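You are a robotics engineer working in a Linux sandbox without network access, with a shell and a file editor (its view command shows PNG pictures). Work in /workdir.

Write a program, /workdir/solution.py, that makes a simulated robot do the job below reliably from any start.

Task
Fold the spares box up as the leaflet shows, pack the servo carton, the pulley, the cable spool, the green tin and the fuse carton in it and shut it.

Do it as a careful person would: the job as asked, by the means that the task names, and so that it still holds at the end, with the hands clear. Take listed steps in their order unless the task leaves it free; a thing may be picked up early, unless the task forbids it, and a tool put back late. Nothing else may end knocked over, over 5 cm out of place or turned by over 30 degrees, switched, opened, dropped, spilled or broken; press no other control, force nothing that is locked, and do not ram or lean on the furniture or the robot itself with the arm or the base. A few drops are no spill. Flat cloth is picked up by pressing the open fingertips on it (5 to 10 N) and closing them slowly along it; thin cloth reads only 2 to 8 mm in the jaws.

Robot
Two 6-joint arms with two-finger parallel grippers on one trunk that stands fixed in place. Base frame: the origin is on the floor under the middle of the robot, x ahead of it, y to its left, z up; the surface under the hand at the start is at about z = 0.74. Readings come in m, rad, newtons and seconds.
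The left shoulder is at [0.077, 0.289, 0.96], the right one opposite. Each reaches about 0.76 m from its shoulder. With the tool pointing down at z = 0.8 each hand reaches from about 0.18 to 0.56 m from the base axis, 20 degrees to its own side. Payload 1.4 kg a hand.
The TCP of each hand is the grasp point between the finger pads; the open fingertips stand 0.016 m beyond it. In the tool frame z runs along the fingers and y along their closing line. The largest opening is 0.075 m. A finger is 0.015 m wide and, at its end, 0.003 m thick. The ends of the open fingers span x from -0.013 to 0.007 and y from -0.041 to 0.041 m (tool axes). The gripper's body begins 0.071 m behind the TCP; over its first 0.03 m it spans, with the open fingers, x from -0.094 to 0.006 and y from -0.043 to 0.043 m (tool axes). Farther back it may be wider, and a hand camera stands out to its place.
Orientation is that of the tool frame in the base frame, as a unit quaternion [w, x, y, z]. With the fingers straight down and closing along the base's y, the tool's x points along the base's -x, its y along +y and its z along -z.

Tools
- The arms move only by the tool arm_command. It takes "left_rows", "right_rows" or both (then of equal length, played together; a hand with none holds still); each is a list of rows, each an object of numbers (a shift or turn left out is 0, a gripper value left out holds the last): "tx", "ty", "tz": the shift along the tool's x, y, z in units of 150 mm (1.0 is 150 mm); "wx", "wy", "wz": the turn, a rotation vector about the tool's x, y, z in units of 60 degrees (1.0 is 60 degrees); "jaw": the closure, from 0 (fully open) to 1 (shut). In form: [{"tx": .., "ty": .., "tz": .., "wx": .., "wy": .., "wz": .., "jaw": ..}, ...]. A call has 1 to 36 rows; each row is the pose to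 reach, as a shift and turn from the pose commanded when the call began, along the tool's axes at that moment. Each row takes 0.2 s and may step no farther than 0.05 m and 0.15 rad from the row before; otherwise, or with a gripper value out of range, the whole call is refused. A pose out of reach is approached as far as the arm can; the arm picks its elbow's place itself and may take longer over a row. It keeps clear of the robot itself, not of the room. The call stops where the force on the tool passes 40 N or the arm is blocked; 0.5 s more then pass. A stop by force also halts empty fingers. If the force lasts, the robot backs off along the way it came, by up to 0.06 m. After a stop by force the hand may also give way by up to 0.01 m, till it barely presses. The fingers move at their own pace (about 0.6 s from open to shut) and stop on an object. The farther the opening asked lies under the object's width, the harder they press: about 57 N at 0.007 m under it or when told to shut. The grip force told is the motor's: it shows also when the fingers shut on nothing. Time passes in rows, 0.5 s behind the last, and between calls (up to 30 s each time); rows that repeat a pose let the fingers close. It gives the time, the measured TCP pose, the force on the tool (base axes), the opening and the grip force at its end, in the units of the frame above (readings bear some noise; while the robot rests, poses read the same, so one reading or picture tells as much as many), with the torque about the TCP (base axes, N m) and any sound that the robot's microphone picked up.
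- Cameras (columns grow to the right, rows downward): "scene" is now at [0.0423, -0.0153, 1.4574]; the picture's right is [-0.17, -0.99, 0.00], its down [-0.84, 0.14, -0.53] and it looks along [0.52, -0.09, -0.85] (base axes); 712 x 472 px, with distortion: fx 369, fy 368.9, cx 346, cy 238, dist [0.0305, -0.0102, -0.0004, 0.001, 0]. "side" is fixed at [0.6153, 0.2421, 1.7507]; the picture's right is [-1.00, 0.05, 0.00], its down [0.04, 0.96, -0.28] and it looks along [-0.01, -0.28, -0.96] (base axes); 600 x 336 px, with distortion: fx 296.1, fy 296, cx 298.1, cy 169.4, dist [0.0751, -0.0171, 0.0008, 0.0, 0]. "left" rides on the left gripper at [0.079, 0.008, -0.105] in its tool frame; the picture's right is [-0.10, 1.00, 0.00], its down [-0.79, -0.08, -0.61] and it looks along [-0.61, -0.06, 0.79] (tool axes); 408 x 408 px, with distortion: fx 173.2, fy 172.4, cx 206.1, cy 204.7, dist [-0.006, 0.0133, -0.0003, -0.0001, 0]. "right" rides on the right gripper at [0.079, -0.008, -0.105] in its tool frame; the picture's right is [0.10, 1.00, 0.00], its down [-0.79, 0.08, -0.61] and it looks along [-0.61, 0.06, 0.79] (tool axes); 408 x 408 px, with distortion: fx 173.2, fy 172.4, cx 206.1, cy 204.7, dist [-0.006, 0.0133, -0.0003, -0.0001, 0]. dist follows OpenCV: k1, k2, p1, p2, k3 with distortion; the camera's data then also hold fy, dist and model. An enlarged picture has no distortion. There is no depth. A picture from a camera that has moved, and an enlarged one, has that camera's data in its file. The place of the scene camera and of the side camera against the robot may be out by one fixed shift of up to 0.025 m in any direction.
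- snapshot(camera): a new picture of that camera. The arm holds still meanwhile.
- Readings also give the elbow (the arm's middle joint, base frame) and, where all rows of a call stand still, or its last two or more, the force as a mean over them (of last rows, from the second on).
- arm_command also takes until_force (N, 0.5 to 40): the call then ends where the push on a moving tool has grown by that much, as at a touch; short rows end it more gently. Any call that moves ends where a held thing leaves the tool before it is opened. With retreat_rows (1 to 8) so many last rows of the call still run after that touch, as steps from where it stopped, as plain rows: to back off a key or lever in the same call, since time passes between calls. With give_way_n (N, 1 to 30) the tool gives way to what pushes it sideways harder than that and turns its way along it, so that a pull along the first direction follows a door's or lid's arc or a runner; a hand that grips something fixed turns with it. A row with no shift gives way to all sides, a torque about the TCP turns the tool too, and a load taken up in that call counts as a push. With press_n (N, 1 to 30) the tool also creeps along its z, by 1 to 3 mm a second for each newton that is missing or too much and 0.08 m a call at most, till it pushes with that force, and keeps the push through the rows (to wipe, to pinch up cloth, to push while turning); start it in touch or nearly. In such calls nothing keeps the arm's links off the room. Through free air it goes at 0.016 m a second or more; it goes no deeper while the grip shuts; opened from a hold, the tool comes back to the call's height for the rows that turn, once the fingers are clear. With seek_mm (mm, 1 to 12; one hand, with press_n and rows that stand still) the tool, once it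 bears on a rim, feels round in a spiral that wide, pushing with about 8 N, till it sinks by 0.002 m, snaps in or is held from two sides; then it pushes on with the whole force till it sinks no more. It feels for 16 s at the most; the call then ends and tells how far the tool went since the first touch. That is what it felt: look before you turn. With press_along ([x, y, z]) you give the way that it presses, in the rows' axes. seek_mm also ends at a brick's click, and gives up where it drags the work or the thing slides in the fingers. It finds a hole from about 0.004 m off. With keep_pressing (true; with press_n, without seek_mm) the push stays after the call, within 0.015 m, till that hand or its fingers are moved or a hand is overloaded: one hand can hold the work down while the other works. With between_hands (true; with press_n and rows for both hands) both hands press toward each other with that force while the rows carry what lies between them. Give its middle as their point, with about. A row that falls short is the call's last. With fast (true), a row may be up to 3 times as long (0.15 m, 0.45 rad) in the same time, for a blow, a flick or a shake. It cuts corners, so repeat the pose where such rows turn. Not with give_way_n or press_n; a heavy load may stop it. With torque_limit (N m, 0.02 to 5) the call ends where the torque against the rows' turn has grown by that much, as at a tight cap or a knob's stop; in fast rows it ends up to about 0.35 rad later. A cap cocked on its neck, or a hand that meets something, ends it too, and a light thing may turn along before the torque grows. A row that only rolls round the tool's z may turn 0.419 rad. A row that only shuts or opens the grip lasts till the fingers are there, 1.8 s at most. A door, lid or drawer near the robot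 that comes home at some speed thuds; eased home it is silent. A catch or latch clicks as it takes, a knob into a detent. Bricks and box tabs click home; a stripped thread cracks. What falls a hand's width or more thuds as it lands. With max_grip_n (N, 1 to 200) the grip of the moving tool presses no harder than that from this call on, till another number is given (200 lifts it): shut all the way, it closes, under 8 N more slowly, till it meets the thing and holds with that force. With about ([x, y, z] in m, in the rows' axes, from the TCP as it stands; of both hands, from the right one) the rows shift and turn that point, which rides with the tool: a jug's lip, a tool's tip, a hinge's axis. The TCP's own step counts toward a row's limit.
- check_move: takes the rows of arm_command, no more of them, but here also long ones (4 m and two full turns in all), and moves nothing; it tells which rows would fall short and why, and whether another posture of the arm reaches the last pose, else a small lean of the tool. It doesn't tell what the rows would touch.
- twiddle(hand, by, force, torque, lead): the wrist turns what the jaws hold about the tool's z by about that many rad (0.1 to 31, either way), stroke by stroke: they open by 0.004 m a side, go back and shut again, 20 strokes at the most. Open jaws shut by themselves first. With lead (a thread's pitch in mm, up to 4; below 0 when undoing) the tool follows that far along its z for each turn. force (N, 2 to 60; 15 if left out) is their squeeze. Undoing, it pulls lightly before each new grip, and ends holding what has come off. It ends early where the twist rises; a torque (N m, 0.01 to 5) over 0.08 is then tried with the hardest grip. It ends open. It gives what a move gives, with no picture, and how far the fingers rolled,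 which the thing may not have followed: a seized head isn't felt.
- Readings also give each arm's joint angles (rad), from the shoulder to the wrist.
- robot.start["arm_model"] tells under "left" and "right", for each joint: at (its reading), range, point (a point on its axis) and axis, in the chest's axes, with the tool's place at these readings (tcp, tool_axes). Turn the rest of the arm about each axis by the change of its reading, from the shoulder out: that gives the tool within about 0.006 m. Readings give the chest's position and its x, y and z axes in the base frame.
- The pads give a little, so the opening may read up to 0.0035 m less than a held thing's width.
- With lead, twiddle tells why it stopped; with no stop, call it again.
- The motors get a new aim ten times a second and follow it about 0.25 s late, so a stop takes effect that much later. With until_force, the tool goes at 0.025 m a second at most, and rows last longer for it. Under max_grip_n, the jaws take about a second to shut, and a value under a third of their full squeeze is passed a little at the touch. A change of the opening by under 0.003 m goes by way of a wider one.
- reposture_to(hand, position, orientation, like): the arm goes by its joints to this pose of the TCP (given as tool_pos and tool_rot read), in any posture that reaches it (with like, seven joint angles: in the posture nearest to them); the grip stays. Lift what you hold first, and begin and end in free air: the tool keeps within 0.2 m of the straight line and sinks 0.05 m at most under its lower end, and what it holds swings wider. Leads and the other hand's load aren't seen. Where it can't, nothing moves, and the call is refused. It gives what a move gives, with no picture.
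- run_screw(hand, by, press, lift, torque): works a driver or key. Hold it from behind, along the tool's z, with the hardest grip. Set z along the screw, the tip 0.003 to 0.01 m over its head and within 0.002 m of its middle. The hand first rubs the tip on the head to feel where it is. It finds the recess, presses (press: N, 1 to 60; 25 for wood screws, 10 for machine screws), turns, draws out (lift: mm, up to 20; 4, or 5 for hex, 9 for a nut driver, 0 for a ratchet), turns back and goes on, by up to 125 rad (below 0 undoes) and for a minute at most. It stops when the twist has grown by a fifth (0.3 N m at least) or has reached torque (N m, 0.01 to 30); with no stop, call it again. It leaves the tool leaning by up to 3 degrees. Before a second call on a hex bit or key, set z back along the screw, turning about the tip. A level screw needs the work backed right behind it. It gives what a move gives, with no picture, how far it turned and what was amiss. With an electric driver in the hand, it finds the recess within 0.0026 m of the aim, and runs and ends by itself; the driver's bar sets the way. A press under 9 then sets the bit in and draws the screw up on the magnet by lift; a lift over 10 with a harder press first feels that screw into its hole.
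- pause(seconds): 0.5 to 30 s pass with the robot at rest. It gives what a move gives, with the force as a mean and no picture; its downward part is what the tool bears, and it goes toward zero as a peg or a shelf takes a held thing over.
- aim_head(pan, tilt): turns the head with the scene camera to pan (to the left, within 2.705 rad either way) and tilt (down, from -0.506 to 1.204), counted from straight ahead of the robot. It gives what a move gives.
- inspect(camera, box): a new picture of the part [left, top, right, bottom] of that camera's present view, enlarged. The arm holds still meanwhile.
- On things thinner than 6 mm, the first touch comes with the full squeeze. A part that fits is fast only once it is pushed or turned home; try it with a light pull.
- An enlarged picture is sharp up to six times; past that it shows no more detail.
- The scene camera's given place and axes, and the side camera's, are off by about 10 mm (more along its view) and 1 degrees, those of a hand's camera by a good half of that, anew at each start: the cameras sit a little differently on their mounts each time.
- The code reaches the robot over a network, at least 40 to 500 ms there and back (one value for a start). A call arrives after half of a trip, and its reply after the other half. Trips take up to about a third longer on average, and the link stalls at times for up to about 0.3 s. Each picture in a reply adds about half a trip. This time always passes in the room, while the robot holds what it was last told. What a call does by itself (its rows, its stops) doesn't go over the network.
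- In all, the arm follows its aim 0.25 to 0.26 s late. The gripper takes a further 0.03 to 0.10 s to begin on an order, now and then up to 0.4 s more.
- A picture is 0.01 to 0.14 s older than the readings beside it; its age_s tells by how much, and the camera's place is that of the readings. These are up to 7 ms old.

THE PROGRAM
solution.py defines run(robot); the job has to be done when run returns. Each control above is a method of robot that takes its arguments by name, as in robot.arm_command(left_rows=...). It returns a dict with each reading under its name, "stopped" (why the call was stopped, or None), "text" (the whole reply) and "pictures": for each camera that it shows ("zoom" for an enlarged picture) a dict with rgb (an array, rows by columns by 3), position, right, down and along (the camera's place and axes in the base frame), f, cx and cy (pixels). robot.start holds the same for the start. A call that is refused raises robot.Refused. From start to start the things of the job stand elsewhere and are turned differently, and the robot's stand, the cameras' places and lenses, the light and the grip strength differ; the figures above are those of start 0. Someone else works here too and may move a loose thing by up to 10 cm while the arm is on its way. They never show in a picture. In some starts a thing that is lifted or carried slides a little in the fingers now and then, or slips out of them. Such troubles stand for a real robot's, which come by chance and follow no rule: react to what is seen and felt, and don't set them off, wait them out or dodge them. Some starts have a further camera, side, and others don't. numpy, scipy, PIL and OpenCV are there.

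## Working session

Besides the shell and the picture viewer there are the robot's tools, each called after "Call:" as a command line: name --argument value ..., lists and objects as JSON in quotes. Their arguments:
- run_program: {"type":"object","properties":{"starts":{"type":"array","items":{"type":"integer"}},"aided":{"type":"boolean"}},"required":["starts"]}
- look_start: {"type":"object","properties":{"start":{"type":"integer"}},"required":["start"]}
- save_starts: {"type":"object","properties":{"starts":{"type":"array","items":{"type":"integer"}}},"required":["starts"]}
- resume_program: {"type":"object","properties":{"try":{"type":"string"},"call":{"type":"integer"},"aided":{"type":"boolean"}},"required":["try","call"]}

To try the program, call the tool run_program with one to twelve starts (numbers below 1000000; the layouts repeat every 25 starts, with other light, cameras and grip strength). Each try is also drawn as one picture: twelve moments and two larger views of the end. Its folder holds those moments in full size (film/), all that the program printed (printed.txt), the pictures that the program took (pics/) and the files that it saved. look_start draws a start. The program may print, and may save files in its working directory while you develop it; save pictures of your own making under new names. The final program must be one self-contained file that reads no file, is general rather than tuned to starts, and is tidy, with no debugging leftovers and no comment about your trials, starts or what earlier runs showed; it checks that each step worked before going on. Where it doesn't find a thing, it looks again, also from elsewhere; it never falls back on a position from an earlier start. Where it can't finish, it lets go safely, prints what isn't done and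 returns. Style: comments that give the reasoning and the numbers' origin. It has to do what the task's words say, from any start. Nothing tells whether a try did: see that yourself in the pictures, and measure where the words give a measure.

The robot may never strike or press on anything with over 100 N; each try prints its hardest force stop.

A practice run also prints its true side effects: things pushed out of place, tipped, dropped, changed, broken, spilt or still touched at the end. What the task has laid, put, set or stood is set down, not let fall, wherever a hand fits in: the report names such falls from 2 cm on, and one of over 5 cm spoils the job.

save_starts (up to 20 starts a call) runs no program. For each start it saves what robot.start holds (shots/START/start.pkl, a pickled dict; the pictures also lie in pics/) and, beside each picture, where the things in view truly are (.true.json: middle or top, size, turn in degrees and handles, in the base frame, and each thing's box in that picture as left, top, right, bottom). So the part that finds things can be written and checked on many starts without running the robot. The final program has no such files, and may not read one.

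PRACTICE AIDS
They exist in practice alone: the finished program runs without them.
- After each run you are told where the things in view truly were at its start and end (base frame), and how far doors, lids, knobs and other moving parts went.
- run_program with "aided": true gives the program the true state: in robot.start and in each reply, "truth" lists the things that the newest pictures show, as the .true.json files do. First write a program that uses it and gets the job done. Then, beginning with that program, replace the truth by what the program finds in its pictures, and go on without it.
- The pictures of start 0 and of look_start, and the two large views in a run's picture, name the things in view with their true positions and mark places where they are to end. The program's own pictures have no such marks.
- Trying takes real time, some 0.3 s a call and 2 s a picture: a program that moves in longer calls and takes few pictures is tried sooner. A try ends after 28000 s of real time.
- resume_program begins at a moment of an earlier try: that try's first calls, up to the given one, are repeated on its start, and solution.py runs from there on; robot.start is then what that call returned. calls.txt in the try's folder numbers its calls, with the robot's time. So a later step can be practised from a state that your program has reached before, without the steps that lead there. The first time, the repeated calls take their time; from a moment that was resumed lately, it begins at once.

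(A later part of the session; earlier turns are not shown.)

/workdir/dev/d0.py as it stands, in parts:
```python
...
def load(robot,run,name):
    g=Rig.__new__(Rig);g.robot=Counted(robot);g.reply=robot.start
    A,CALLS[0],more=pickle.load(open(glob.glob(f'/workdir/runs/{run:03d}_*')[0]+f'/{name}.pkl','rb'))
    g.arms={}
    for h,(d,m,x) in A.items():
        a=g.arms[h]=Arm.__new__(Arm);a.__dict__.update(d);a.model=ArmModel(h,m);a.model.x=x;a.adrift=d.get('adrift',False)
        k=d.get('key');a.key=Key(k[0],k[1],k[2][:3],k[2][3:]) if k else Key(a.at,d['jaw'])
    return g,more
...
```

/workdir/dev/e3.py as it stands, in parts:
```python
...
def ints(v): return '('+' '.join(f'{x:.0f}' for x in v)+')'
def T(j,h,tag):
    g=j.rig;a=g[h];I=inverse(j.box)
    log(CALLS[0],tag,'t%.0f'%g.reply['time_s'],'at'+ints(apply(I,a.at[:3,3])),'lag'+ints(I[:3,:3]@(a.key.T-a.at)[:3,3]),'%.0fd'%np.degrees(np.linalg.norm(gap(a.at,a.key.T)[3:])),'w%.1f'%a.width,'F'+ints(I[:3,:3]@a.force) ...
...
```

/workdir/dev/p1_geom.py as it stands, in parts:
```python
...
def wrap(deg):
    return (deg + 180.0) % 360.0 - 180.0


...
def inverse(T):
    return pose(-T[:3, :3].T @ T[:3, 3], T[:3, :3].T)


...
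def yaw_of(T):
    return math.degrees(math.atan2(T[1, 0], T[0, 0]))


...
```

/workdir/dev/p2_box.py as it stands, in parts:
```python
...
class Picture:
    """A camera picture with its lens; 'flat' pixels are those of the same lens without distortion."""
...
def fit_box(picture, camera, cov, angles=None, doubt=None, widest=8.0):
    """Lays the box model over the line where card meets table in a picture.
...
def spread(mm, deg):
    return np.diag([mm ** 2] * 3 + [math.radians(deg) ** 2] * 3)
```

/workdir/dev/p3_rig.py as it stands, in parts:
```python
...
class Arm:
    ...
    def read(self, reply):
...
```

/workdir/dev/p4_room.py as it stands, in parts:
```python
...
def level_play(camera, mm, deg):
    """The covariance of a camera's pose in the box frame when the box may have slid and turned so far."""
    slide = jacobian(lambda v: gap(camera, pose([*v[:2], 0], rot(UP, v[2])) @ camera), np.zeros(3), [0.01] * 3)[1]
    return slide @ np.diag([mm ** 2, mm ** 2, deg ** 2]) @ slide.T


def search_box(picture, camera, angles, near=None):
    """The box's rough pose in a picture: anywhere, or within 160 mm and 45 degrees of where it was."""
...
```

```bash
cd /workdir/dev; cat p4_cal.py; sed -n 1,300p p6_fold.py
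```

```text
# ---------------------------------------------------------------- calibration
# The readings may be 20 mm off, but the card is 3 mm thick. The flat blank serves as a target:
# each hand views it in several postures, and its own fingertips tie the camera to the tool.

TIP_WINDOW = [140, 140, 280, 280]
BACKLASH = math.radians(0.1)


def apexes(width):
    """The corners of the fingertips nearest the camera, in the tool's frame."""
    return np.array([[4.5, -width / 2 - 1.0, 0.0], [4.5, width / 2 + 1.0, 0.0]])


def find_apexes(zooms, lens, width):
    """The two fingertip corners in enlarged hand pictures, or None.

    The fingers are all that stays dark while the background changes from view to view.
    """
    bright = cv2.GaussianBlur(np.max([z.rgb.max(axis=2) for z in zooms], axis=0), (0, 0), 1.0)
    found = []
    for u, v in zooms[0].flat(apply(inverse(lens), apexes(width))).astype(int):
        left, top = max(0, u - 60), max(0, v - 70)
        window = bright[top:v + 90, left:u + 60]
        level = cv2.threshold(window, 0, 255, cv2.THRESH_OTSU)[0]
        _, labels, stats, _ = cv2.connectedComponentsWithStats((window <= level).astype(np.uint8))
        rooted = [k for k in np.unique(labels[-1]) if k]
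        if not rooted:
            return None
        k = max(rooted, key=lambda k: stats[k, cv2.CC_STAT_AREA])
        rows, columns = np.nonzero(labels == k)
        tip = rows < rows.min() + 4
        row, column = rows.min(), round(columns[tip].mean())
        if row < 12 or row > len(window) - 20 or np.ptp(columns[tip]) > 16:
            return None
        # The end lies where the brightness is halfway between the finger's and the background's.
        profile = window[row - 8:row + 9, column].astype(float)
        if profile[:3].mean() < 1.5 * profile[-3:].mean():
            return None
        light = np.clip((profile - profile[-3:].mean()) / (profile[:3].mean() - profile[-3:].mean()), 0, 1)
        found.append([left + columns[tip].mean(), top + row - 8.5 + light.sum()])
    return np.array(found)


def camera_play(model, q):
    """The covariance of the hand camera's pose, in its own axes, that the joints' backlash leaves."""
    here = model.tool(q) @ model.lens()
    J = jacobian(lambda v: gap(here, model.tool(v) @ model.lens()), q, [1e-4] * 6)[1]
    return J @ J.T * BACKLASH ** 2 + spread(0.15, 0.03)


def solve_calibration(models, views, tips, box):
    """Fits both arms' models and the blank's place (x, y, yaw) to all views; returns that place.

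    views holds (hand, joint readings, Fit); tips maps a hand to (zoom, pixels, opening).
    """
    hands = list(models)
    spreads = np.r_[np.tile(ArmModel.SPREAD, len(hands)), 60.0, 60.0, 20.0]
    centre = np.r_[np.zeros(len(spreads) - 3), box]
    z = np.r_[np.concatenate([models[h].x for h in hands]), box]
    steps = np.r_[ArmModel.SPREAD, 1.0, 1.0, 1.0] * 1e-3
    misfit = []
    for round_ in range(6):
        H, g, misfit = np.diag(spreads ** -2), (z - centre) / spreads ** 2, []
        for k, hand in enumerate(hands):
            model, own = models[hand], np.r_[18 * k:18 * k + 18, len(z) - 3:len(z)]
            terms = [(lambda v, q=q, fit=fit: gap(fit.camera, inverse(on_table(*v[18:])) @ model.tool(q, v[:18]) @ model.lens(v[:18])),
                      fit.cov[:6, :6] + camera_play(model, q)) for h, q, fit in views if h == hand]
            if hand in tips:
                zoom, pixels, width = tips[hand]
                terms.append((lambda v: (zoom.flat(apply(inverse(model.lens(v[:18])), apexes(width))) - pixels).ravel(),
                              np.eye(4) * 0.6 ** 2))
            for f, cov in terms:
                e, J = jacobian(f, z[own], steps)
                W = np.linalg.inv(cov)
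                misfit.append(math.sqrt(e @ W @ e / len(e)))
                if round_ >= 2:
                    W = W / (1 + (misfit[-1] / 2.5) ** 2)
                H[np.ix_(own, own)] += J.T @ W @ J
                g[own] += J.T @ W @ e
        z = z - np.linalg.solve(H, g)
        for k, hand in enumerate(hands):
            models[hand].x = z[18 * k:18 * k + 18]
    return z[-3:], float(np.median(misfit))


def survey_poses(hand, box, count):
    """Poses over the blank that differ most in their joints, in an order that is short to drive."""
    rng, found = np.random.default_rng(0), []
    for _ in range(4000):
        z = rot([*rng.normal(size=2), 0], 42 * math.sqrt(rng.uniform())) @ -UP
        T = pose(apply(box, rng.uniform([-120, -110, 75], [120, 150, 130])), axes(z, [*rng.normal(size=2), 0]))
        camera, sight = apply(T, [77, 0, -121]), T[:3, :3] @ [-0.61, 0, 0.79]
        q = joints_for(hand, T)
        # The camera has to look down on the blank, and from clear of the robot's own trunk.
        if slack(q) > 0.15 and q[2] < 2.45 and sight[2] < -0.65 and min(T[0, 3], camera[0]) > 250:
            spot = apply(inverse(box), camera + sight * (TABLE_Z - camera[2]) / sight[2])
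            if abs(spot[0]) < 120 and -130 < spot[1] < 200:
                found.append((q * [2, 2, 1.5, 1, 1, 0.5], T))
    if len(found) < count:
        raise Failed(f'the {hand} hand cannot get a view of the blank')
    Q = np.array([q for q, _ in found])
    chosen = [int(np.linalg.norm(Q - Q.mean(0), axis=1).argmin())]
    while len(chosen) < count:
        chosen.append(int(np.linalg.norm(Q[:, None] - Q[chosen], axis=2).min(1).argmax()))
    order = min(itertools.permutations(chosen), key=lambda o: np.abs(np.diff(Q[list(o)] / [2, 2, 1.5, 1, 1, 0.5], axis=0)).max(1).sum())
    return [found[i][1] for i in order]


def parked(hand):
    """Beside the work, out of the scene camera's view of it and of the other hand's way."""
    return pose([250, 280 if hand == 'left' else -400, 960], axes(-UP, [-1, 0, 0]))


def calibrate(rig, box, count=7):
    """Fits both arms' models; returns the blank's pose as the calibrated arms see it."""
    views, tips = [], {}
    for hand, arm in rig.arms.items():
        zooms = []
        for T in survey_poses(hand, box, count):
            if rig.swing({hand: T}, 75, hold=1):
                raise Failed('a hand met something over the blank')
            picture = rig.picture(hand)
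            fit = fit_box(picture, inverse(box) @ arm.at @ arm.model.lens(), spread(15, 4), widest=20)
            log(hand, fit.count, round(fit.share, 2))
            if fit.share > 0.7 and fit.count > 250:
                views.append((hand, arm.q, fit))
            if hand not in tips:
                zooms.append(rig.zoom(hand, TIP_WINDOW))
                pixels = find_apexes(zooms, arm.model.mount, 75) if len(zooms) > 2 else None
                if pixels is not None:
                    tips[hand] = zooms[0], pixels, 75
        rig.swing({hand: parked(hand)})
        if hand not in tips or sum(v[0] == hand for v in views) < count - 3:
            raise Failed(f'the {hand} camera gave too few clear views of the blank')
    place, misfit = solve_calibration({h: a.model for h, a in rig.arms.items()}, views, tips, [*box[:2, 3], yaw_of(box)])
    log('cal', place, misfit, *[np.r_[np.degrees(a.model.x[:6]), a.model.x[12:15], np.degrees(a.model.x[15:])] for a in rig.arms.values()])
    if misfit > 3:
        raise Failed('the views of the blank do not agree')
    return on_table(*place)

# ---------------------------------------------------------------- ways to fold
# A crease keeps half of a brief bend, and 0.6 of it once it has been held for SET seconds.
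SET, KEPT = 12.0, 0.585
SIDES = ('left side', 'right side')
COMPASS = [np.array([cos(a), sin(a), 0.0]) for a in range(0, 360, 45)]


def leant(direction, deg):
    """The turn that leans an upright hand this far towards a level direction."""
    return rot(cross(UP, direction), deg)


def leans(*degrees):
    return [(0, EX)] + [(deg, direction) for deg in degrees for direction in COMPASS]


class Straddle:
    """Hand poses for folding a flap that lies on the table, with one hand.

    The inner fingertip pins the card 'inset' mm inside the crease and the outer pad holds the
    flap's edge. Tilting the hand about the inner tip lifts the edge; nothing has to get under it.
    """

    def __init__(self, name, along, flip, pitch, inset, box=np.eye(4), press=21.0):
        self.name, self.along, self.flip, self.pitch, self.inset, self.press = name, along, flip, pitch, inset, press
        _, point, away, _ = PANELS[name]
        out = np.array([*away, 0.0])
        self.frame = box @ pose(np.array([*point, 0.0]) + along * np.abs(cross(UP, out)), np.column_stack([out, cross(UP, out), UP]))

    def moved(self, inset, box):
        return Straddle(self.name, self.along, self.flip, self.pitch, inset, box, self.press)

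    def closed(self, tilt):
        """The flap lies flat against the outer pad, at 90 degrees more than the tilt."""
        return self.key(tilt, self.inset * cos(tilt) + 1.5, self.inset * cos(tilt) - 2)

    def over(self, angle, press=None):
        """The outer tip, halfway up the flap's back, presses it over to this angle."""
        r = self.inset / 2
        x, z = self.inset + r * cos(angle) + 1.5 * sin(angle), r * sin(angle) - 1.5 * cos(angle) - 1.5
        return self.key(math.degrees(math.atan2(z, x)), math.hypot(x, z), math.hypot(x, z) - 1.5, press)

    def key(self, tilt, opening, jaw=None, press=None, above=0.0, shove=0.0):
        """The inner tip stays put when the fingers stand 'opening' apart; jaw is what is asked of them."""
        F = self.frame
        pin = apply(F, [-self.inset, 0, CARD + 5 * abs(sin(self.pitch)) + 3 * sin(max(tilt, 0)) + above])
        R = F[:3, :3] @ rot(-EY, tilt) @ rot(EX, self.pitch) @ axes(-UP, [0, self.flip, 0])
        middle = pin + F[:3, :3] @ [cos(tilt), 0, sin(tilt)] * opening / 2
        return Key(pose(middle, R), opening if jaw is None else jaw, -(self.press if press is None else press) * UP - shove * F[:3, 0], at=pin)


def straddles(name, alongs, inset, tilt, length=None):
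    for (k, along), flip, pitch in itertools.product(enumerate(alongs), (1, -1), (0, -10, 10, -20, 20)):
        s = Straddle(name, along, flip, pitch, inset)
        keys = [s.key(0, 75, above=70), s.key(-3, 75), s.key(30, 60), s.key(tilt, 20)]
        yield Way(keys + ([s.moved(length, np.eye(4)).over(120)] if length else []), 0.4 * abs(pitch) + k, straddle=s)


def wall_grips(names, pitches, ys=(0, -30, 30)):
    for name, flip, pitch, y in itertools.product(names, (1, -1), pitches, ys):
        yield pose([PANELS[name][1][0], y, 20], rot(EX, pitch) @ axes(-UP, [0, flip, 0])), pitch, y


def holds(spots, sides, ys):
    """Ways to hold the box down: shut fingers on one of these spots, or a grip on one of these sides."""
    for (k, spot), (deg, direction) in itertools.product(enumerate(spots), leans(18, 32, 44)):
        for roll in (0, 50, -50) if deg else range(0, 360, 45):
            R = leant(direction, deg) @ axes(-UP, rot(UP, roll) @ direction)
            key = Key(pose([*spot, CARD + 5 * sin(deg)], R), 0, -18 * UP)
            yield Way([key.raised(80), key], 0.06 * deg + 0.3 * k)
    for G, pitch, y in wall_grips(sides, (0, -15, 15, -30, 30, -42, 42), ys):
        key = Key(G, 30, -14 * UP)
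        yield Way([key.raised(70), key], 1 + 0.04 * abs(pitch))


EAR_BEND = {-1: 142.0, 1: 163.0}


def ear_keys(name, rest, lean, rolls, steps):
    """Shut fingers push an ear round its crease; the side wall rests at 'rest' degrees.

    A push near the crease would tip the side inwards till the ear jams on the card below, so it
    lands 17 mm from the ear's end. Also returns how far the fingers overhang the ear on the whole.
    """
    side, (_, y), (_, away), outline = PANELS[name]
    across = PANELS[side][2][0]
    spot = [across * (HALF_W + 23), away * (max(abs(p[1]) for p in outline) - 17), CARD / 2]
    keys, overhang = [], []
    for part in np.linspace(0, 1, steps + 1):
        angle, roll = -20 + part * (EAR_BEND[away] + 20), rolls[0] + part * (rolls[1] - rolls[0])
        R = lean @ axes(-UP, [across * sin(roll), -away * cos(roll), 0])
        # The push stands the side upright as it goes.
        E = panel_poses({side: np.interp(angle, [0, 60], [rest, max(rest, 87)]), name: angle})[name]
        push, nose = unit(E[:3, 2] * [1, 1, 0]), NOSE @ R.T
        low = nose[nose[:, 2] <= 16]
        lead = (low @ push).max()
        touch = np.average(low, axis=0, weights=np.exp(low @ push - lead)) * [1, 1, 0]
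        touch += push * (lead - touch @ push)
        overhang.append((lead - (nose[:8] @ push).max()) / 16)
        keys.append(Key(pose(apply(E, spot) - touch - push * CARD / 2, R), 0, push * max(angle, 0) / EAR_BEND[away]))
    return keys, max(overhang[0] / 2.5, overhang[1] / 1.6, *overhang[2:])


def ear_pushes(name, rest):
    wall = box_points({PANELS[name][0]: 88}, [n for n in PANELS if n != PANELS[name][0]])
    for (deg, direction), first, turn in itertools.product(leans(14, 28), range(-140, 121, 20), (0, 45, 90)):
        lean, rolls = leant(direction, deg), (first, first + turn)
        keys, overhang = ear_keys(name, rest, lean, rolls, 4)
        if overhang < 0.38 and wall.query(np.concatenate([apply(key.T, NOSE) for key in keys]))[0].min() > 6:
            yield Way([keys[0].raised(60), *keys, keys[3].raised(60)], 0.1 * deg + 0.02 * turn + 15 * overhang, lean=lean, rolls=rolls)


# The front wall, its top and the inner wall are three creases in a row, and whichever bears the
# largest moment takes all the bend. These paths come from a static model of that. A row gives a
# fingertip's y and z, the force (y, z) needed there, the hand's outward lean and its opening.
# RAISE is for the outer pad, which drags the edge upwards so that the front wall's crease goes first.
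RAISE = [(-179, 5, 0, 0, 0, 66), (-168, 6, 1, 1, 0, 66), (-158, 20, 2, 3, 0, 60), (-143, 38, 2.5, 3, 0, 50),
         (-123, 55, 3, 3, 0, 40), (-99, 67, 3, 2, 0, 34), (-72, 70, 3, 0, 0, 30)]
# ROLL is for the inner tip. It keeps pushing inwards till the outer finger is low enough to catch the
# front wall, which the lean brings about sooner; then both go down astride the doubled wall.
ROLL = [(-154, 66, 0, 0, 0, 10), (-110, 76, 1, 0, 0, 40), (-76, 79, 2, -1, 6, 52), (-48, 73, 1, -2, 12, 52),
        (-37, 60, 1, -4, 12, 56), (-35, 50, 0, -6, 12, 58), (-44, 44, -1, -8, 12, 56), (-45, 36, -1, -10, 12, 46),
        (-44, 28, 0, -10, 8, 37), (-46, 16, 0, -10, 4, 32), (-66.6, 14, 0, -3, 0, 10)]


def front_keys(path, x, flip, pitch):
    keys = []
    for y, z, fy, fz, lean, jaw in path:
        R = rot(EX, lean) @ rot(EY, pitch) @ axes(-UP, [flip, 0, 0])
        tip, inward = np.array([x, y, z + 5 * abs(sin(pitch))]), R[:, 1] * np.sign(R[1, 1])
        keys.append(Key(pose(tip + inward * (jaw / 2 if path is RAISE else -jaw / 2 - 1.5), R), jaw, [0, fy, fz], at=tip))
    return keys


def front_ways():
    for x, flip, pitch in itertools.product((0, -35, 35, -65, 65), (1, -1), (0, -10, 10, -20, 20)):
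        up, over = front_keys(RAISE, x, flip, pitch), front_keys(ROLL, x, flip, pitch)
        yield Way([up[0].raised(60), up[0], up[-1], over[0].raised(30), over[0], over[5], over[-1], over[-1].raised(70)],
                  0.03 * abs(x) + 0.3 * abs(pitch), shape=(x, flip, pitch))


def tipping(G, deg):
    """The key for a grip G on a side wall when the floor is tipped so far; the table takes the back crease's moment."""
    return Key(tipped(deg) @ G, 0, -UP * deg / 18, at=np.array([G[0, 3], 121.7, 0]))


def tips(turns, pitches):
    """Ways to grip a side wall with the floor at the first of these angles, and to take it through the rest."""
    for G, pitch, y in wall_grips(SIDES, pitches):
        keys = [tipping(G, deg).with_jaw(30) for deg in turns]
        yield Way([keys[0].raised(70), *keys, keys[-1].raised(70)], 0.05 * abs(pitch - max(turns) / 2) + 0.03 * abs(y), G=G)


# The lid's rise (degrees from the table), how far from its far edge it is pushed, and how far the
# fingers stay behind the true arc. Sliding towards the hinge, they hold the box down by friction;
# staying behind, they draw the flap in past the front wall.
SHUT = [(30, 16, 0), (45, 16, 0), (60, 16, 0), (75, 16, 0), (90, 16, 0), (103, 18, 0), (115, 20, 0),
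        (128, 25, 0), (140, 30, 2), (152, 35, 5), (162, 38, 8), (170, 38, 8), (176, 38, 4), (180, 38, 0)]
LET_GO = 6


def lid_angles(rise):
    return {'back': min(rise, 90), 'lid': max(rise - 90, 0)}


def shut_keys(path, x, roll, first, last):
    """Shut fingers push the lid over: with their side on its far edge, later with their tip on its face."""
    keys = []
    for rise, inset, behind in path:
        R = from_rotvec(np.radians(first + (last - first) * (rise - 30) / 150)) @ axes(-UP, [cos(roll), sin(roll), 0])
        L = panel_poses(lid_angles(rise))['lid']
        nose, push = NOSE[NOSE[:, 2] >= -16], L[:3, 2]
        lead = nose @ R.T @ push
        touch = np.average(nose, axis=0, weights=np.exp(lead - lead.max()))
        spot = apply(L, [x, 266.5 - inset - touch[2], 0]) + behind * EY
        force = 2.0 * (push if rise > 90 else -EY / sin(rise)) * min(1, max(0, rise - 25) / 40)
        keys.append(Key(pose(spot - R @ touch, R), 0, force))
    return keys


def shut_ways():
    for x, roll, back, (deg, direction), (deg2, direction2) in itertools.product((0,), range(-180, 180, 30), (0,), leans(15, 30), leans(20)):
        first, last = deg * cross(UP, direction), deg2 * cross(UP, direction2)
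        nose = NOSE @ (from_rotvec(np.radians(first)) @ axes(-UP, [cos(roll), sin(roll), 0])).T
        # At first the lid is nearly level, and a finger that overhangs its edge would only press it down.
        overhang = (nose[:8, 1].min() - nose[NOSE[:, 2] >= -20, 1].min()) / 20
        if overhang < 0.12:
            keys = shut_keys([(20, 16, 12), *SHUT[2::3], SHUT[-1]], x, roll, first, last)
            yield Way([keys[0].raised(70), *keys, keys[-1].raised(60)], 0.1 * deg + 0.1 * deg2, shape=(x, roll, first, last))


# ---------------------------------------------------------------- the job

class Job:
    def __init__(self, rig, box, room):
        self.rig, self.box, self.room = rig, box, room
        self.angles = {}

    def walls(self, *without):
        return box_points(self.angles, without)

    def go(self, hand, key, load=0.0):
        walls, back = self.walls(), inverse(self.box)
        travel(self.rig, self.room, hand, key, lambda points: walls.query(apply(back, points))[0], load)

    def park(self, *hands):
        for hand in hands or SIDE:
            if np.abs(gap(self.rig[hand].key.T, parked(hand))[:3]).max() > 10:
                self.go(hand, Key(parked(hand)))

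    def refresh(self, hand, doubt=None, mm=8.0, deg=3.0, guesses=({},)):
        """Measures the box's place, and the creases in doubt, from the hand camera as it stands."""
        arm = self.rig[hand]
        camera, picture = arm.camera, self.rig.picture(hand)
        guess = inverse(self.box) @ camera
        slide = jacobian(lambda v: gap(guess, pose([*v[:2], 0], rot(UP, v[2])) @ guess), np.zeros(3), [0.01] * 3)[1]
        cov = slide @ np.diag([mm ** 2, mm ** 2, deg ** 2]) @ slide.T + spread(1.0, 0.4)
        doubt = {**{k: 6.0 for k, a in self.angles.items() if a and a != 90}, **(doubt or {})}
        fit = max((fit_box(picture, guess, cov, {**self.angles, **more}, doubt, widest=14) for more in guesses), key=lambda fit: fit.count)
        log('   fit', hand, fit.count, round(fit.share, 2), *[f"{''.join(w[0] for w in k.split())}{fit.angles[k]:.0f}({fit.doubt[k]:.0f})" for k in doubt if fit.doubt[k] < 0.8 * doubt[k]])
        if fit.count < 120 or fit.share < 0.6:
            return None
        seen = camera @ inverse(fit.camera)
        # Keep the spot under the fingers exact when the pose is laid flat on the table.
        spot = apply(inverse(seen), [*arm.at[:2, 3], TABLE_Z])
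        turn = rot(UP, yaw_of(seen))
        self.box = on_table(*(arm.at[:3, 3] - turn @ spot)[:2], yaw_of(seen))
        log('   box', self.box[:2, 3], round(yaw_of(self.box), 1))
        return fit

    def prepare(self, ways, holds=None):
        choice = choose(self.rig, self.room, self.box, ways, holds)
        if choice is None:
            raise Failed('no way')
        log('choice', choice.hand, round(choice.score, 1), choice.way.cost, choice.hold and choice.hold.cost)
        return choice

    def begin(self, choice):
        """Brings the hand over its work, with the other one parked or holding the box."""
        hand, helper = choice.hand, other(choice.hand)
        if choice.hold is None:
            self.park(helper)
        else:
            self.park(hand)
            self.go(helper, choice.hold.keys[0].within(self.box))
            key = choice.hold.keys[1].within(self.box)
            if key.jaw:
                self.rig.move(helper, key.raised(0))
                self.rig.grip(helper, 0, 5, max_grip_n=200)
                self.rig.move(helper, key.with_jaw(0), hold=1)
            else:
                self.rig.move(helper, key.raised(8), key.raised(0), key, step=14, hold=1)
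        self.go(hand, choice.way.keys[0].within(self.box))

    def let_go(self, choice):
        helper = other(choice.hand)
        key = self.rig[helper].key
        jaw = choice.hold.keys[1].jaw
        self.rig.move(helper, key.raised(0), *[key.raised(0).with_jaw(jaw)] * 3, key.raised(75).with_jaw(jaw))

    def stroke(self, hand, s, length, rest, tilts):
        """Lifts a flap from its rest by tilting the hand. Returns the hand's tilt, or None if it was stopped."""
        rig, arm = self.rig, self.rig[hand]

        press = s.press

        def span(tilt):
            rise = min(length, s.inset * sin(max(tilt, 0)) + length * sin(rest))
            return s.inset * cos(tilt) + max(1.5, math.sqrt(length ** 2 - rise ** 2))

        # The jaws take up their slack under a light press, since tips that slide under load trip the
        # force stop. The squeeze acts against the pinning tip's friction, about half of the press.
        reach, shove = span(0), press / 4 if rest < 15 else 0
        if (rig.move(hand, s.key(-3, 75, press=0, above=8), s.key(-3, 75, press=0, above=3), s.key(-3, 75, press=0),
                     *[s.key(-3, 75, press=6)] * 2, *[s.key(-3, reach, reach - 2, press=6)] * 4, s.key(-3, reach, reach - 2, press=press / 1.5),
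                     *[s.key(-3, reach, reach - 2, shove=shove)] * 2, *[s.key(-3, reach, reach - 9, shove=shove)] * 2,
                     step=14, max_grip_n=0.46 * press + shove / 2)):
            T(self, hand, 'stopped')
            return None
        short = min(0.0, arm.width + 1.5 - span(0))
        stopped = rig.move(hand, *[s.key(t, span(t), span(t) + short - 9, shove=shove) for t in tilts])
        T(self, hand, f'stroke {span(tilts[-1]):.0f}')
        return None if stopped else tilts[-1]

    def press_over(self, hand, s, bend):
        """Presses a standing flap over, with the inner tip far enough in for the flap's edge to pass."""
        rig = self.rig
        angles = np.linspace(90, bend, 6)
        if not rig.move(hand, s.key(0, 75, press=0, above=8), s.key(0, 75, press=0), *[s.key(0, 75, press=10)] * 2,
                        *[s.over(a, min(s.press, a / 7)) for a in angles], step=3, turn=4, hold=1, max_grip_n=16):
            rig.pause(SET)
        T(self, hand, f'over {bend:.0f}')
        rig.move(hand, s.over(120, 10), s.over(90, 8), s.key(10, 75, press=4), step=6)

    def crease(self, name, ways, length, least, bend=None):
        """Folds a flap that lies on the table till it rests at 'least' degrees or more.

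        With a bend, it is stood up and then pressed over that far, which has to be done at least once.
        """
```

```bash
cd /workdir/dev; sed -n 300,547p p6_fold.py; cat d0.py e3.py e2.py mk.sh t12.py
```

```text
        """
        rig, choice = self.rig, self.prepare(ways)
        hand, s = choice.hand, choice.way.straddle
        log(name, s.along, s.flip, s.pitch)
        self.begin(choice)
        pressed = bend is None
        for _ in range(14):
            creases = {name: 15, 'inner': 10} if name == 'top' else {name: 15}
            fit = self.refresh(hand, creases)
            self.angles.update({k: max(0.0, fit.angles[k]) for k in creases})
            rest = self.angles[name] + 0.87 * self.angles['inner'] if name == 'top' else self.angles[name]
            log('  rest', round(rest), changes(rig.reply))
            if pressed and rest >= least:
                return
            if bend and rest > 50:
                s = s.moved(min(length, 71 - length * cos(rest)), self.box)
                rig.move(hand, s.key(0, 75, press=0, above=55), s.key(0, 75, press=0, above=20))
                self.press_over(hand, s, bend)
                self.angles[name], pressed = bend * KEPT, True
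            else:
                s = s.moved(min(68.5 - length * cos(rest), 75 - length), self.box)
                rig.move(hand, s.key(-3, 75, press=0, above=20))
                # While the flap is flat, only the pad's last 3 mm bear on it, so that stroke is short. The
                # wall top shares its bend with the inner wall, and needs a long one to keep any of it.
                tilts = (0, 3, 6, 10, 14, 18) if rest < 6 else (2, 8, 13, 19, 25, 30)
                tilt = self.stroke(hand, s, length, rest, tilts if bend else (*tilts, tilts[-1] / 2 + 18, 37)) or 0
                if not tilt:
                    s.press = max(15.0, s.press - 3)
                self.angles[name] = min(rest + 15, 45) if bend else self.angles[name] + 8
                # Under about 25 degrees of rest, closing the jaws only drags the box along.
                if bend and tilt and rest > 22 and not rig.move(hand, s.closed(30), s.closed(34), step=3, hold=2):
                    self.angles[name] = 60
                if tilt and (self.angles[name] == 60 or not bend):
                    rig.pause(SET / 2)
                    T(self, hand, 'held')
                rig.move(hand, s.key(tilt, 75, press=8), s.key(tilt / 3, 75, press=0, above=3))
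            rig.move(hand, s.key(0, 75, press=0, above=70), hold=1)
        raise Failed(f'the {name} would not fold')

    def side(self, name):
        self.crease(name, Ways(straddles(name, (0,), 24, 34, 45), self.walls(name)), 45, 77.5, 145)

    def ear_ways(self, name):
        side = PANELS[name][0]
        across, away = PANELS[side][2][0], PANELS[name][2][1]
        spots = [(-across * x, -away * y) for x, y in ((40, 30), (0, 30), (70, -10), (-40, 40))]
        spots += [(x, y) for x in (-60, 60) for y in (-120, 110, 200) if y > 0 or not self.angles.get('front')]
        return (Ways(ear_pushes(name, self.angles[side]), self.walls(name)),
                Ways(holds(spots, [s for s in SIDES if s != side], (0, -35, 35)), self.walls()))

    def roll_ways(self):
        spots = [(x, y) for y in (35, 15, 50) for x in (0, -40, 40, -75, 75)]
        return (Ways(front_ways(), self.walls('top', 'inner', 'left front ear', 'right front ear')),
                Ways(holds(spots, SIDES, (35, 10)), self.walls()))

    def ear(self, name):
        rig, side = self.rig, PANELS[name][0]
        choice = self.prepare(*self.ear_ways(name))
        hand = choice.hand
        log(name, choice.way.rolls)
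        self.begin(choice)
        self.refresh(hand)
        keys = [key.within(self.box) for key in ear_keys(name, self.angles[side], choice.way.lean, choice.way.rolls, 10)[0]]
        rig.move(hand, *keys, hold=1)
        T(self, hand, 'bent')
        if rig[hand].lag > 18:
            raise Failed('jam')
        rig.settle(hand, 2.5)
        rig.pause(SET)
        T(self, hand, 'held')
        rig.move(hand, keys[9].raised(0), keys[8].raised(0), keys[8].raised(60), hold=1)
        self.angles[name] = 80
        self.refresh(hand, {name: 15})
        T(self, hand, 'left')
        self.let_go(choice)

    def front(self):
        rig = self.rig
        self.crease('top', Ways(straddles('top', (0, -25, 25, -92, 92), 19, 37), self.walls()), 50.4, 22)
        keep('pre', self)
        self.front2()

    def front2(self):
        rig = self.rig
        choice = self.prepare(*self.roll_ways())
        hand = choice.hand
        log('roll', choice.way.shape)
        self.begin(choice)
        self.refresh(hand)
        self.lift(hand, choice.way.shape)
        keep('roll', self, choice=(hand, choice.way.shape))
        self.roll(hand, choice.way.shape)
        self.let_go(choice)

    def lift(self, hand, shape):
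        rig = self.rig
        keys = [key.within(self.box) for key in front_keys(RAISE, *shape)]
        for k, key in enumerate(keys):
            rig.move(hand, key, step=8, hold=1, max_grip_n=200)
            if k == 0:
                rig.settle(hand)
            T(self, hand, f'lift {k}')
        rig.pause(SET / 2)
        start = front_keys(ROLL, *shape)[0].within(self.box)
        rig.move(hand, *[key.raised(0).with_jaw(30) for key in keys[-2:3:-1]], keys[4].raised(50).with_jaw(30), start.raised(30), hold=1)
        self.angles.update({'front': 38, 'top': 30})
        fit = self.refresh(hand, {'front': 12, 'top': 12})
        T(self, hand, 'lifted')

    def roll(self, hand, shape):
        rig, arm = self.rig, self.rig[hand]
        keys = [key.within(self.box) for key in front_keys(ROLL, *shape)]
        for k, key in enumerate(keys[:8]):
            rig.move(hand, key, step=8, hold=1, max_grip_n=200)
            if k == 0:
                rig.settle(hand)
            if k in (5, 7):
                peek(rig, hand)
            T(self, hand, f'key {k}')
        for _ in range(4):
            rig.move(hand, *keys[8:10], step=6, hold=1)
            short = arm.at[2, 3] - keys[9].T[2, 3]
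            peek(rig, hand)
            T(self, hand, 'down')
            rig.move(hand, keys[10] if short < 8 else keys[10].raised(short), step=4, hold=2)
            T(self, hand, 'closed')
            if short < 8:
                break
            rig.move(hand, keys[8].raised(short - 12), step=6)
        rig.grip(hand, 0, 8)
        peek(rig, hand)
        T(self, hand, 'pinched')
        rig.grip(hand, 30, 3)
        T(self, hand, 'opened')
        rig.move(hand, rig[hand].key.raised(70), hold=1)
        self.angles.update({'front': 90, 'top': 90, 'inner': 90, 'left side': 90, 'right side': 90, 'left front ear': 90, 'right front ear': 90})
        self.refresh(hand)
        T(self, hand, 'left')

    def measure_back(self, hand, rest):
        """Finds out whether the tray stands tipped or the lid is in the air, and at what angle."""
        guesses = [{'floor': a, 'back': 0} for a in (rest, rest + 8)] + [{'floor': 0, 'back': a} for a in (rest, rest / 2, 0)]
        fit = self.refresh(hand, {'floor': 8, 'back': 8}, guesses=guesses)
        if fit:
            bend = max(fit.angles['floor'] + fit.angles['back'], 0)
            self.angles.update({'floor': bend, 'back': 0} if fit.angles['floor'] > 12 else {'floor': 0, 'back': bend})

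    def tip(self, turns, pitches):
        """Takes the tray through these angles by a side wall. It may turn in the pinch; then it is put back."""
        rig, choice = self.rig, self.prepare(Ways(tips(turns, pitches), box_points({})))
        hand, G = choice.hand, choice.way.G
        self.begin(choice)
        self.refresh(hand)
        rig.move(hand, tipping(G, turns[0]).raised(0).with_jaw(30).within(self.box), hold=1)
        rig.settle(hand, 2.5)
        rig.grip(hand, 0, 6, max_grip_n=200)
        for start, deg in zip(turns, turns[1:]):
            rig.move(hand, *[tipping(G, a).within(self.box) for a in np.linspace(start, deg, 9)[1:]], turn=5, hold=1)
            T(self, hand, f'tipped {deg}')
            self.angles.update({'floor': deg, 'back': 0})
            if deg == max(turns):
                rig.pause(SET)
            elif deg > start:
                fit = self.refresh(hand, {'floor': 10}, guesses=[{'floor': deg * part} for part in (1, 0.6, 0.2)])
                if fit and fit.angles['floor'] < deg - 8:
                    rig.move(hand, *[tipping(G, a).within(self.box) for a in np.linspace(deg, deg - fit.angles['floor'], 4)], turn=5)
                    break
        key = rig[hand].key.raised(0)
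        rig.move(hand, key, *[key.with_jaw(30)] * 3, key.raised(70).with_jaw(30), hold=1)
        self.measure_back(hand, 33)
        T(self, hand, 'left')

    def back(self):
        for _ in range(5):
            self.tip((0, 38, 76, 40), (20, 28, 36, 44, 52, 60))
            if self.angles['floor']:
                return
        raise Failed('the back wall would not stay bent')

    def lay_down(self):
        for _ in range(3):
            self.tip((self.angles['floor'], 0), (0, 15, 30, 45))
            if not self.angles['floor']:
                return
        raise Failed('the box would not stand level')

    def tuck_ways(self, name):
        return Ways(straddles(name, (0, -40, 40) if name == 'flap' else (205, 220, 190), 32, 34, 37), self.walls(name))

    def tuck(self, name):
        self.crease(name, self.tuck_ways(name), 35.2 if name == 'flap' else 36.2, 76, 165)

    def slide(self, target):
        rig = self.rig
        names = [name for name in SIDES if self.angles.get(name, 0) > 55]
        moves = [inverse(self.box) @ blend(self.box, target, s) for s in (0, 0.5, 1)]
        tip = self.angles.get('floor', 0)
        ways = []
        for G, pitch, y in wall_grips(names, tip + np.array([0, -15, 15, -30, 30])):
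            G = tipped(tip) @ G
            ways.append(Way([Key(G, 30).raised(70), *[Key(M @ G, 30) for M in moves], Key(moves[-1] @ G, 30).raised(70)],
                            0.2 * abs(pitch - tip) + 0.03 * abs(y), G=G))
        choice = self.prepare(Ways(ways, box_points({})))
        hand, G = choice.hand, choice.way.G
        self.begin(choice)
        self.refresh(hand)
        rig.move(hand, Key(self.box @ G, 30))
        rig.grip(hand, 0, 5, max_grip_n=40)
        rig.move(hand, Key(target @ G, 0), step=10, turn=3, hold=1)
        self.box = target
        rig.grip(hand, 30, 3)
        rig.move(hand, Key(target @ G).raised(70), hold=1)
        self.refresh(hand)
        T(self, hand, 'slid')

    def shut(self):
        rig = self.rig
        swept = box_points({**self.angles, **lid_angles(SHUT[LET_GO][0])})
        choice = self.prepare(Ways(shut_ways(), box_points({})), Ways(holds([], SIDES, (-35, -15)), swept))
        hand = choice.hand
        log('shut', choice.way.shape)
        self.begin(choice)
        self.refresh(hand, {'back': 8})
        rest = self.angles['back']
        keys = [key.within(self.box) for key in shut_keys([(rest, 16, 14), *SHUT], *choice.way.shape)]
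        rig.move(hand, keys[0].raised(0), hold=1)
        rig.settle(hand, 2.5)
        for k, key in enumerate(keys[1:]):
            rig.move(hand, key, step=10, hold=1)
            peek(rig, hand)
            T(self, hand, f'shut {SHUT[k][0]}')
            if k == LET_GO:
                rig.pause(SET / 2)
                self.let_go(choice)
                self.angles.update(lid_angles(SHUT[k][0]))
                self.park(other(hand))
                peek(rig, hand)
                T(self, hand, 'alone')
        for f in (5, 10):
            rig.move(hand, Key(keys[-1].T, 0, -f * UP), hold=2)
            peek(rig, hand)
            T(self, hand, f'press {f}')
        rig.pause(SET)
        rig.move(hand, keys[-1].raised(0), keys[-1].raised(70), step=8, hold=1)
        for _ in range(3):
            peek(rig, hand)
            T(self, hand, 'left')
            rig.pause(5)

# ---- debugging helpers (not part of the final program)
import pickle,os,glob
np.set_printoptions(precision=1,suppress=True,linewidth=220)
def log(*a):
    with open('log.txt','a') as f: print(*a,file=f)
def truth_of(r): return {t['name'].replace('spares box ',''):t for t in r.get('truth',[])}
def true_box(r):
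    b=truth_of(r)['spares box']
    return on_table(b['centre'][0]*1000,b['centre'][1]*1000,b['yaw'])
def angles_of(r):
    T=truth_of(r)
    s=' '.join(f"{''.join(w[0] for w in n.split())}={t['now']:.0f}" for n,t in T.items() if 'now' in t and abs(t['now'])>.5)
    if 'spares box' in T:
        b=T['spares box'];s+=f" box{np.array(b['centre'])*1000} y{b['yaw']:.0f} t{b['tilt']}"
    return s
CALLS=[0]
class Counted:
    def __init__(s,robot): s.r=robot;s.start=robot.start;s.Refused=robot.Refused
    def __getattr__(s,n):
        def f(**k):
            CALLS[0]+=1;r=getattr(s.r,n)(**k)
            for l in r['text'].split('\n'):
                if any(w in l for w in('sound','click','heard','thud','short','reach')): log('   !!',CALLS[0],l[:200])
            return r
        return f
def say(tag,g,B,*hs):
    I=inverse(B)
    log(f"[{CALLS[0]}] {tag} t={g.reply.get('time_s')}",*[f"{h[0]} at{apply(I,g[h].at[:3,3])} aim{apply(I,g[h].key.T[:3,3])} F{B[:3,:3].T@g[h].force} w{g[h].width:.1f}" for h in hs],angles_of(g.reply),(g.reply['stopped'] or '')[:60])
def P(B,tip,z,x): return B@pose(tip,axes(z,x))
CAMS={}
def look(g,cam,p,size):
    if cam not in CAMS: CAMS[cam]=g.picture(cam)
    c=CAMS[cam];X=apply(inverse(c.told),p);u,v=c.pixels(X);k=size/2/X[2]*c.f[0];W,H=c.size;a=k*W/H
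    r=g.robot.inspect(camera=cam,box=[int(max(0,u-a)),int(max(0,v-k)),int(min(W,u+a)),int(min(H,v+k))])
    if 'truth' in r: g.reply=dict(g.reply,truth=r['truth'])
def save(name,g,**more):
    pickle.dump(({h:(dict(a.__dict__,model=None,key=(a.key.T,a.key.jaw,a.key.load)),a.model.mount,a.model.x) for h,a in g.arms.items()},CALLS[0],more),open(f'{name}.pkl','wb'));log('saved',name,'after call',CALLS[0])
def load(robot,run,name):
    g=Rig.__new__(Rig);g.robot=Counted(robot);g.reply=robot.start
    A,CALLS[0],more=pickle.load(open(glob.glob(f'/workdir/runs/{run:03d}_*')[0]+f'/{name}.pkl','rb'))
    g.arms={}
    for h,(d,m,x) in A.items():
        a=g.arms[h]=Arm.__new__(Arm);a.__dict__.update(d);a.model=ArmModel(h,m);a.model.x=x;a.adrift=d.get('adrift',False)
        k=d.get('key');a.key=Key(k[0],k[1],k[2][:3],k[2][3:]) if k else Key(a.at,d['jaw'])
    return g,more
def tilted(lean,deg): return -UP*cos(deg)-np.array([*lean,0])*sin(deg)
def jsay(tag,g,B,h):
    a=g[h];I=inverse(B)
    log(f"[{CALLS[0]}] {tag} t={g.reply.get('time_s')} at{apply(I,a.at[:3,3])} aim{apply(I,a.key.T[:3,3])} F{B[:3,:3].T@a.force} lag(mrad){1000*(joints_for(h,a.sent)-a.q)}",(g.reply['stopped'] or '')[:40])


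def peek(g,h):
    r=g.robot.inspect(camera=h,box=[90,90,330,310])
    if 'truth' in r: g.reply=dict(g.reply,truth=r['truth'])
LAST={}
def changes(r):
    T=truth_of(r);o=[]
    for n,t in T.items():
        if 'now' in t and abs(t['now']-LAST.get(n,0))>=2: LAST[n]=t['now'];o.append(f"{''.join(w[0] for w in n.split())}={t['now']:.0f}")
    if 'spares box' in T:
        b=T['spares box'];v=np.r_[np.array(b['centre'])*1000,b['yaw'],b['tilt']]
        if np.abs(v-LAST.get('box',0)).max()>=2: LAST['box']=v;o.append('box '+ints(v))
    return ' '.join(o)
def ints(v): return '('+' '.join(f'{x:.0f}' for x in v)+')'
def T(j,h,tag):
    g=j.rig;a=g[h];I=inverse(j.box)
    log(CALLS[0],tag,'t%.0f'%g.reply['time_s'],'at'+ints(apply(I,a.at[:3,3])),'lag'+ints(I[:3,:3]@(a.key.T-a.at)[:3,3]),'%.0fd'%np.degrees(np.linalg.norm(gap(a.at,a.key.T)[3:])),'w%.1f'%a.width,'F'+ints(I[:3,:3]@a.force),changes(g.reply),(g.reply['stopped'] or '')[:70])
def keep(name,j,**m): save(name,j.rig,B=j.box,angles=j.angles,**m)
def job(robot,run,name):
    g,m=load(robot,run,name);j=Job(g,m['B'],Room());j.angles=m.get('angles',{});j.more=m;return j,g
def anew(robot,n,B,angles,run=9):
    j,g=job(robot,run,'cal');CALLS[0]=n
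    g.take(robot.start)
    for h,a in g.arms.items():
        a.sent=a.told;a.key=Key(a.at,a.width);a.trim=np.zeros(6);g.jump(h,a.at)
    j.box=on_table(*B);j.angles=angles
    return j,g
NAMES={'front wall':'front','wall top':'top','inner wall':'inner','back wall':'back','lid flap':'flap','left lid wing':'left wing','right lid wing':'right wing'}
def recover(robot,n,run=9,lift=True):
    j,g=job(robot,run,'cal');CALLS[0]=n
    g.take(robot.start)
    for h,a in g.arms.items():
        a.sent=a.told;a.key=Key(a.at,a.width);a.trim=np.zeros(6)
        g.jump(h,pose(UP*max(0,830-a.at[2,3]))@a.at)
    A={}
    for cam in ('side','scene'):
        t=truth_of(g.robot.snapshot(camera=cam))
        A.update({NAMES.get(k,k):v['now'] for k,v in t.items() if 'now' in v})
        if 'spares box' in t: b=t['spares box']
    j.box=on_table(b['centre'][0]*1000-3,b['centre'][1]*1000-3,b['yaw']);j.angles={k:v for k,v in A.items() if k in PANELS and v>1.5}
    log('recovered',j.box[:2,3],b['yaw'],{k:v for k,v in A.items() if v>1.5})
    return j,g
def guarded(f):
    def run(robot):
        try: f(robot)
        except Exception as e:
            import traceback;log(''.join(l for l in traceback.format_exc().splitlines(True) if '~' not in l and '^' not in l)[-700:])
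    return run
@guarded
def run(robot):
    j,g=recover(robot,360)
    j.angles.update({'front': 90, 'top': 90, 'inner': 90, 'left side': 90, 'right side': 90, 'left front ear': 90, 'right front ear': 90,'left back ear':78,'right back ear':78})
    for n in ('left back ear','right back ear'): j.ear(n)
    j.slide(on_table(380,40,-130))
    j.back()
    j.slide(on_table(262,-35,-135))
    for n in ('left wing','right wing','flap'): j.tuck(n)
    j.lay_down()
    keep('laid',j)
    j.shut()
#!/bin/sh
cd /workdir/dev; cat p1_geom.py p2_box.py p3_rig.py p4_room.py p5_plan.py p4_cal.py p6_fold.py d0.py "$@" > ../solution.py; python3 -m py_compile ../solution.py
exec(open('/workdir/solution.py').read())
import json,time
for s in range(25):
    d=pickle.load(open(f'/workdir/shots/{s}/start.pkl','rb'));p=Picture(d['pictures']['scene'])
    T={t['name']:t for t in json.load(open(f'/workdir/shots/{s}/pics/000_scene.true.json'))}
    t0=time.time();B=search_box(p,p.told,{});b=T.get('spares box')
    if B is None or b is None: print(s,B,b);continue
    cam=inverse(B)@p.told;fit=fit_box(p,cam,level_play(cam,10,4)+spread(10,1),widest=7)
    print(s,ints(B[:2,3]-np.array(b['centre'][:2])*1000),round(wrap(yaw_of(B)-b['yaw'])),fit.count,round(fit.share,2),end=' | ')
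print(time.time()-t0)
```

```bash
cd /workdir/dev; python3 -c "
import json
d=json.load(open('/workdir/shots/3/pics/000_scene.true.json'))
print(d.keys() if isinstance(d,dict) else d)
for k,v in d.items():
    print(k,str(v)[:700])
"; cat t6.py | head -50; cat e1.py | head -40; ls ../runs | tail -30
```

```text
dict_keys(['time_s', 'things'])
time_s 0.0
things [{'name': 'spares box', 'centre': [0.294, -0.179, 0.741], 'size': [0.223, 0.153, 0.003], 'yaw': -133.0, 'tilt': 0, 'foot_top_z': [0.74, 0.743], 'box': [319, 236, 452, 341]}, {'name': 'servo carton', 'centre': [0.72, 0.009, 0.757], 'size': [0.056, 0.042, 0.026], 'yaw': -129.0, 'tilt': 0, 'foot_top_z': [0.744, 0.77], 'box': [255, 131, 284, 157]}, {'name': 'spares box inside', 'top': [0.295, -0.181, 0.743], 'size': [0.196, 0.116], 'yaw': -133.0}, {'name': 'pulley', 'centre': [0.653, -0.065, 0.756], 'size': [0.048, 0.048, 0.024], 'yaw': -129.0, 'tilt': 0, 'foot_top_z': [0.744, 0.768], 'box': [293, 149, 314, 171]}, {'name': 'cable spool', 'centre': [0.644, 0.074, 0.756], 'size': [0.042, 0.042, 0.
for f in('p1_geom','p2_box'):exec(open('/workdir/dev/'+f+'.py').read())
import pickle,json,glob,sys
ims=[]
for s in map(int,sys.argv[1:]):
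    d=pickle.load(open(f'/workdir/shots/{s}/start.pkl','rb'))
    S=3.;X,Y=np.meshgrid(1050-np.arange(360)*S,600-np.arange(400)*S,indexing='ij');Pn=np.stack([X,Y,X*0+740],-1);out=np.zeros((360,400,3),'u1')
    for c in('side','scene'):
        if c not in d['pictures']:continue
        p=Picture(d['pictures'][c]);uv=p.pixels(apply(inverse(p.told),Pn)).astype('f4')
        im=cv2.remap(p.rgb,uv[...,0],uv[...,1],cv2.INTER_LINEAR);f=im.astype(int)
        good=(np.abs(f[...,0]-f[...,2])>.12*(f[...,0]+f[...,2]))|(out.sum(2)==0);out[good]=im[good]
    px=lambda x,y:(int((600-y)/S),int((1050-x)/S))
    for v in range(0,1001,200):cv2.line(out,px(v,600),px(v,-600),(255,255,255),1) if v in(0,) else cv2.line(out,px(v,10),px(v,-10),(255,255,255),1)
    for h in SIDE:cv2.circle(out,px(*shoulder(h)[:2]),4,(255,0,0),-1)
    cv2.circle(out,px(350,0),3,(0,255,0),-1)
    cv2.putText(out,str(s),(5,20),0,.7,(255,255,0),2);ims.append(out)
while len(ims)%4:ims.append(ims[0]*0)
cv2.imwrite('/workdir/dev/a.png',np.vstack([np.hstack(ims[i:i+4]) for i in range(0,len(ims),4)])[...,::-1])
def run(robot):
    g=Rig(Counted(robot));B=true_box(robot.start)
    g.swing({h:parked(h) for h in SIDE})
    g.take(g.robot.aim_head(pan=math.atan2(B[1,3],B[0,3]),tilt=1.15))
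    B=calibrate(g,B)
    g.pause()
    save('cal',g,B=B)
    # touch tests
    for h in SIDE:
        for p in ([0,0],[80*SIDE[h],-40]):
            g.swing({h:P(B,[*p,25],-UP,[0,1,0])},{h:0});say('over',g,B,h);g.settle(h);say('settled',g,B,h)
            g.move(h,P(B,[*p,-12],-UP,[0,1,0]),until_force=3);say('touch',g,B,h)
            g.move(h,P(B,[*p,60],-UP,[0,1,0]))
        g.swing({h:parked(h)})
024_start16
025_start16
026_start16
027_start16
028_start16
029_start16
030_start16
030_start21
030_start5
031_start16
032_start16
033_start16
034_start16
035_start16
036_start16
037_start16
038_start16
039_start16
040_start16
041_start16
042_start16
043_start16
044_start16
045_start16
046_start16
047_start16
048_start16
049_start16
050_start16
051_start16
```

```bash
cd /workdir/dev; cat > base.py <<'E'
for f in('p1_geom','p2_box','p3_rig','p4_room','p5_plan','p4_cal','p6_fold','d0','e3'):exec(compile(open('/workdir/dev/'+f+'.py').read(),f,'exec'))
import json,time,sys
def log(*a): print(*a)
def things(s,cam='scene'): return {t['name']:t for t in json.load(open(f'/workdir/shots/{s}/pics/000_{cam}.true.json'))['things']}
def start(s): return pickle.load(open(f'/workdir/shots/{s}/start.pkl','rb'))
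E
cat > t12.py <<'E'
exec(open('/workdir/dev/base.py').read())
for s in range(25):
    d=start(s);p=Picture(d['pictures']['scene']);T=things(s)
    t0=time.time();B=search_box(p,p.told,{});b=T.get('spares box')
    if B is None or b is None: print(s,B,b);continue
    cam=inverse(B)@p.told;fit=fit_box(p,cam,level_play(cam,10,4)+spread(10,1),widest=7)
    print(s,ints(B[:2,3]-np.array(b['centre'][:2])*1000),round(wrap(yaw_of(B)-b['yaw'])),fit.count,round(fit.share,2),end=' | ')
print(time.time()-t0)
E
python3 t12.py
```

```text
0 (-33 10) 0 734 1.0 | 1 (45 -26) -3 508 0.95 | 2 (17 8) -1 445 0.93 | 3 (11 24) -3 535 0.99 | 4 (33 -4) 2 675 0.98 | 5 (-11 -19) 1 589 0.96 | 6 (19 -21) -2 324 0.97 | 7 (3 3) 0 456 0.99 | 8 (33 -12) 0 661 0.98 | 9 (29 -9) 1 258 0.94 | 10 (15 -12) -1 588 1.0 | 11 (23 11) -2 380 0.9 | 12 (-13 50) 1 333 0.87 | 13 (-2 6) -2 515 0.93 | 14 (4 -1) -3 416 0.95 | 15 (-28 -10) -1 531 0.98 | 16 (7 -1) 0 409 0.93 | 17 (8 3) 3 399 0.94 | 18 (40 5) -3 584 0.99 | 19 (10 33) -1 466 1.0 | 20 (2 -26) 1 413 0.95 | 21 (0 -19) 0 371 0.91 | 22 (-27 -4) -1 786 0.98 | 23 (25 -8) -3 410 0.94 | 24 (-13 27) -1 583 0.99 | 1.7141125202178955
```

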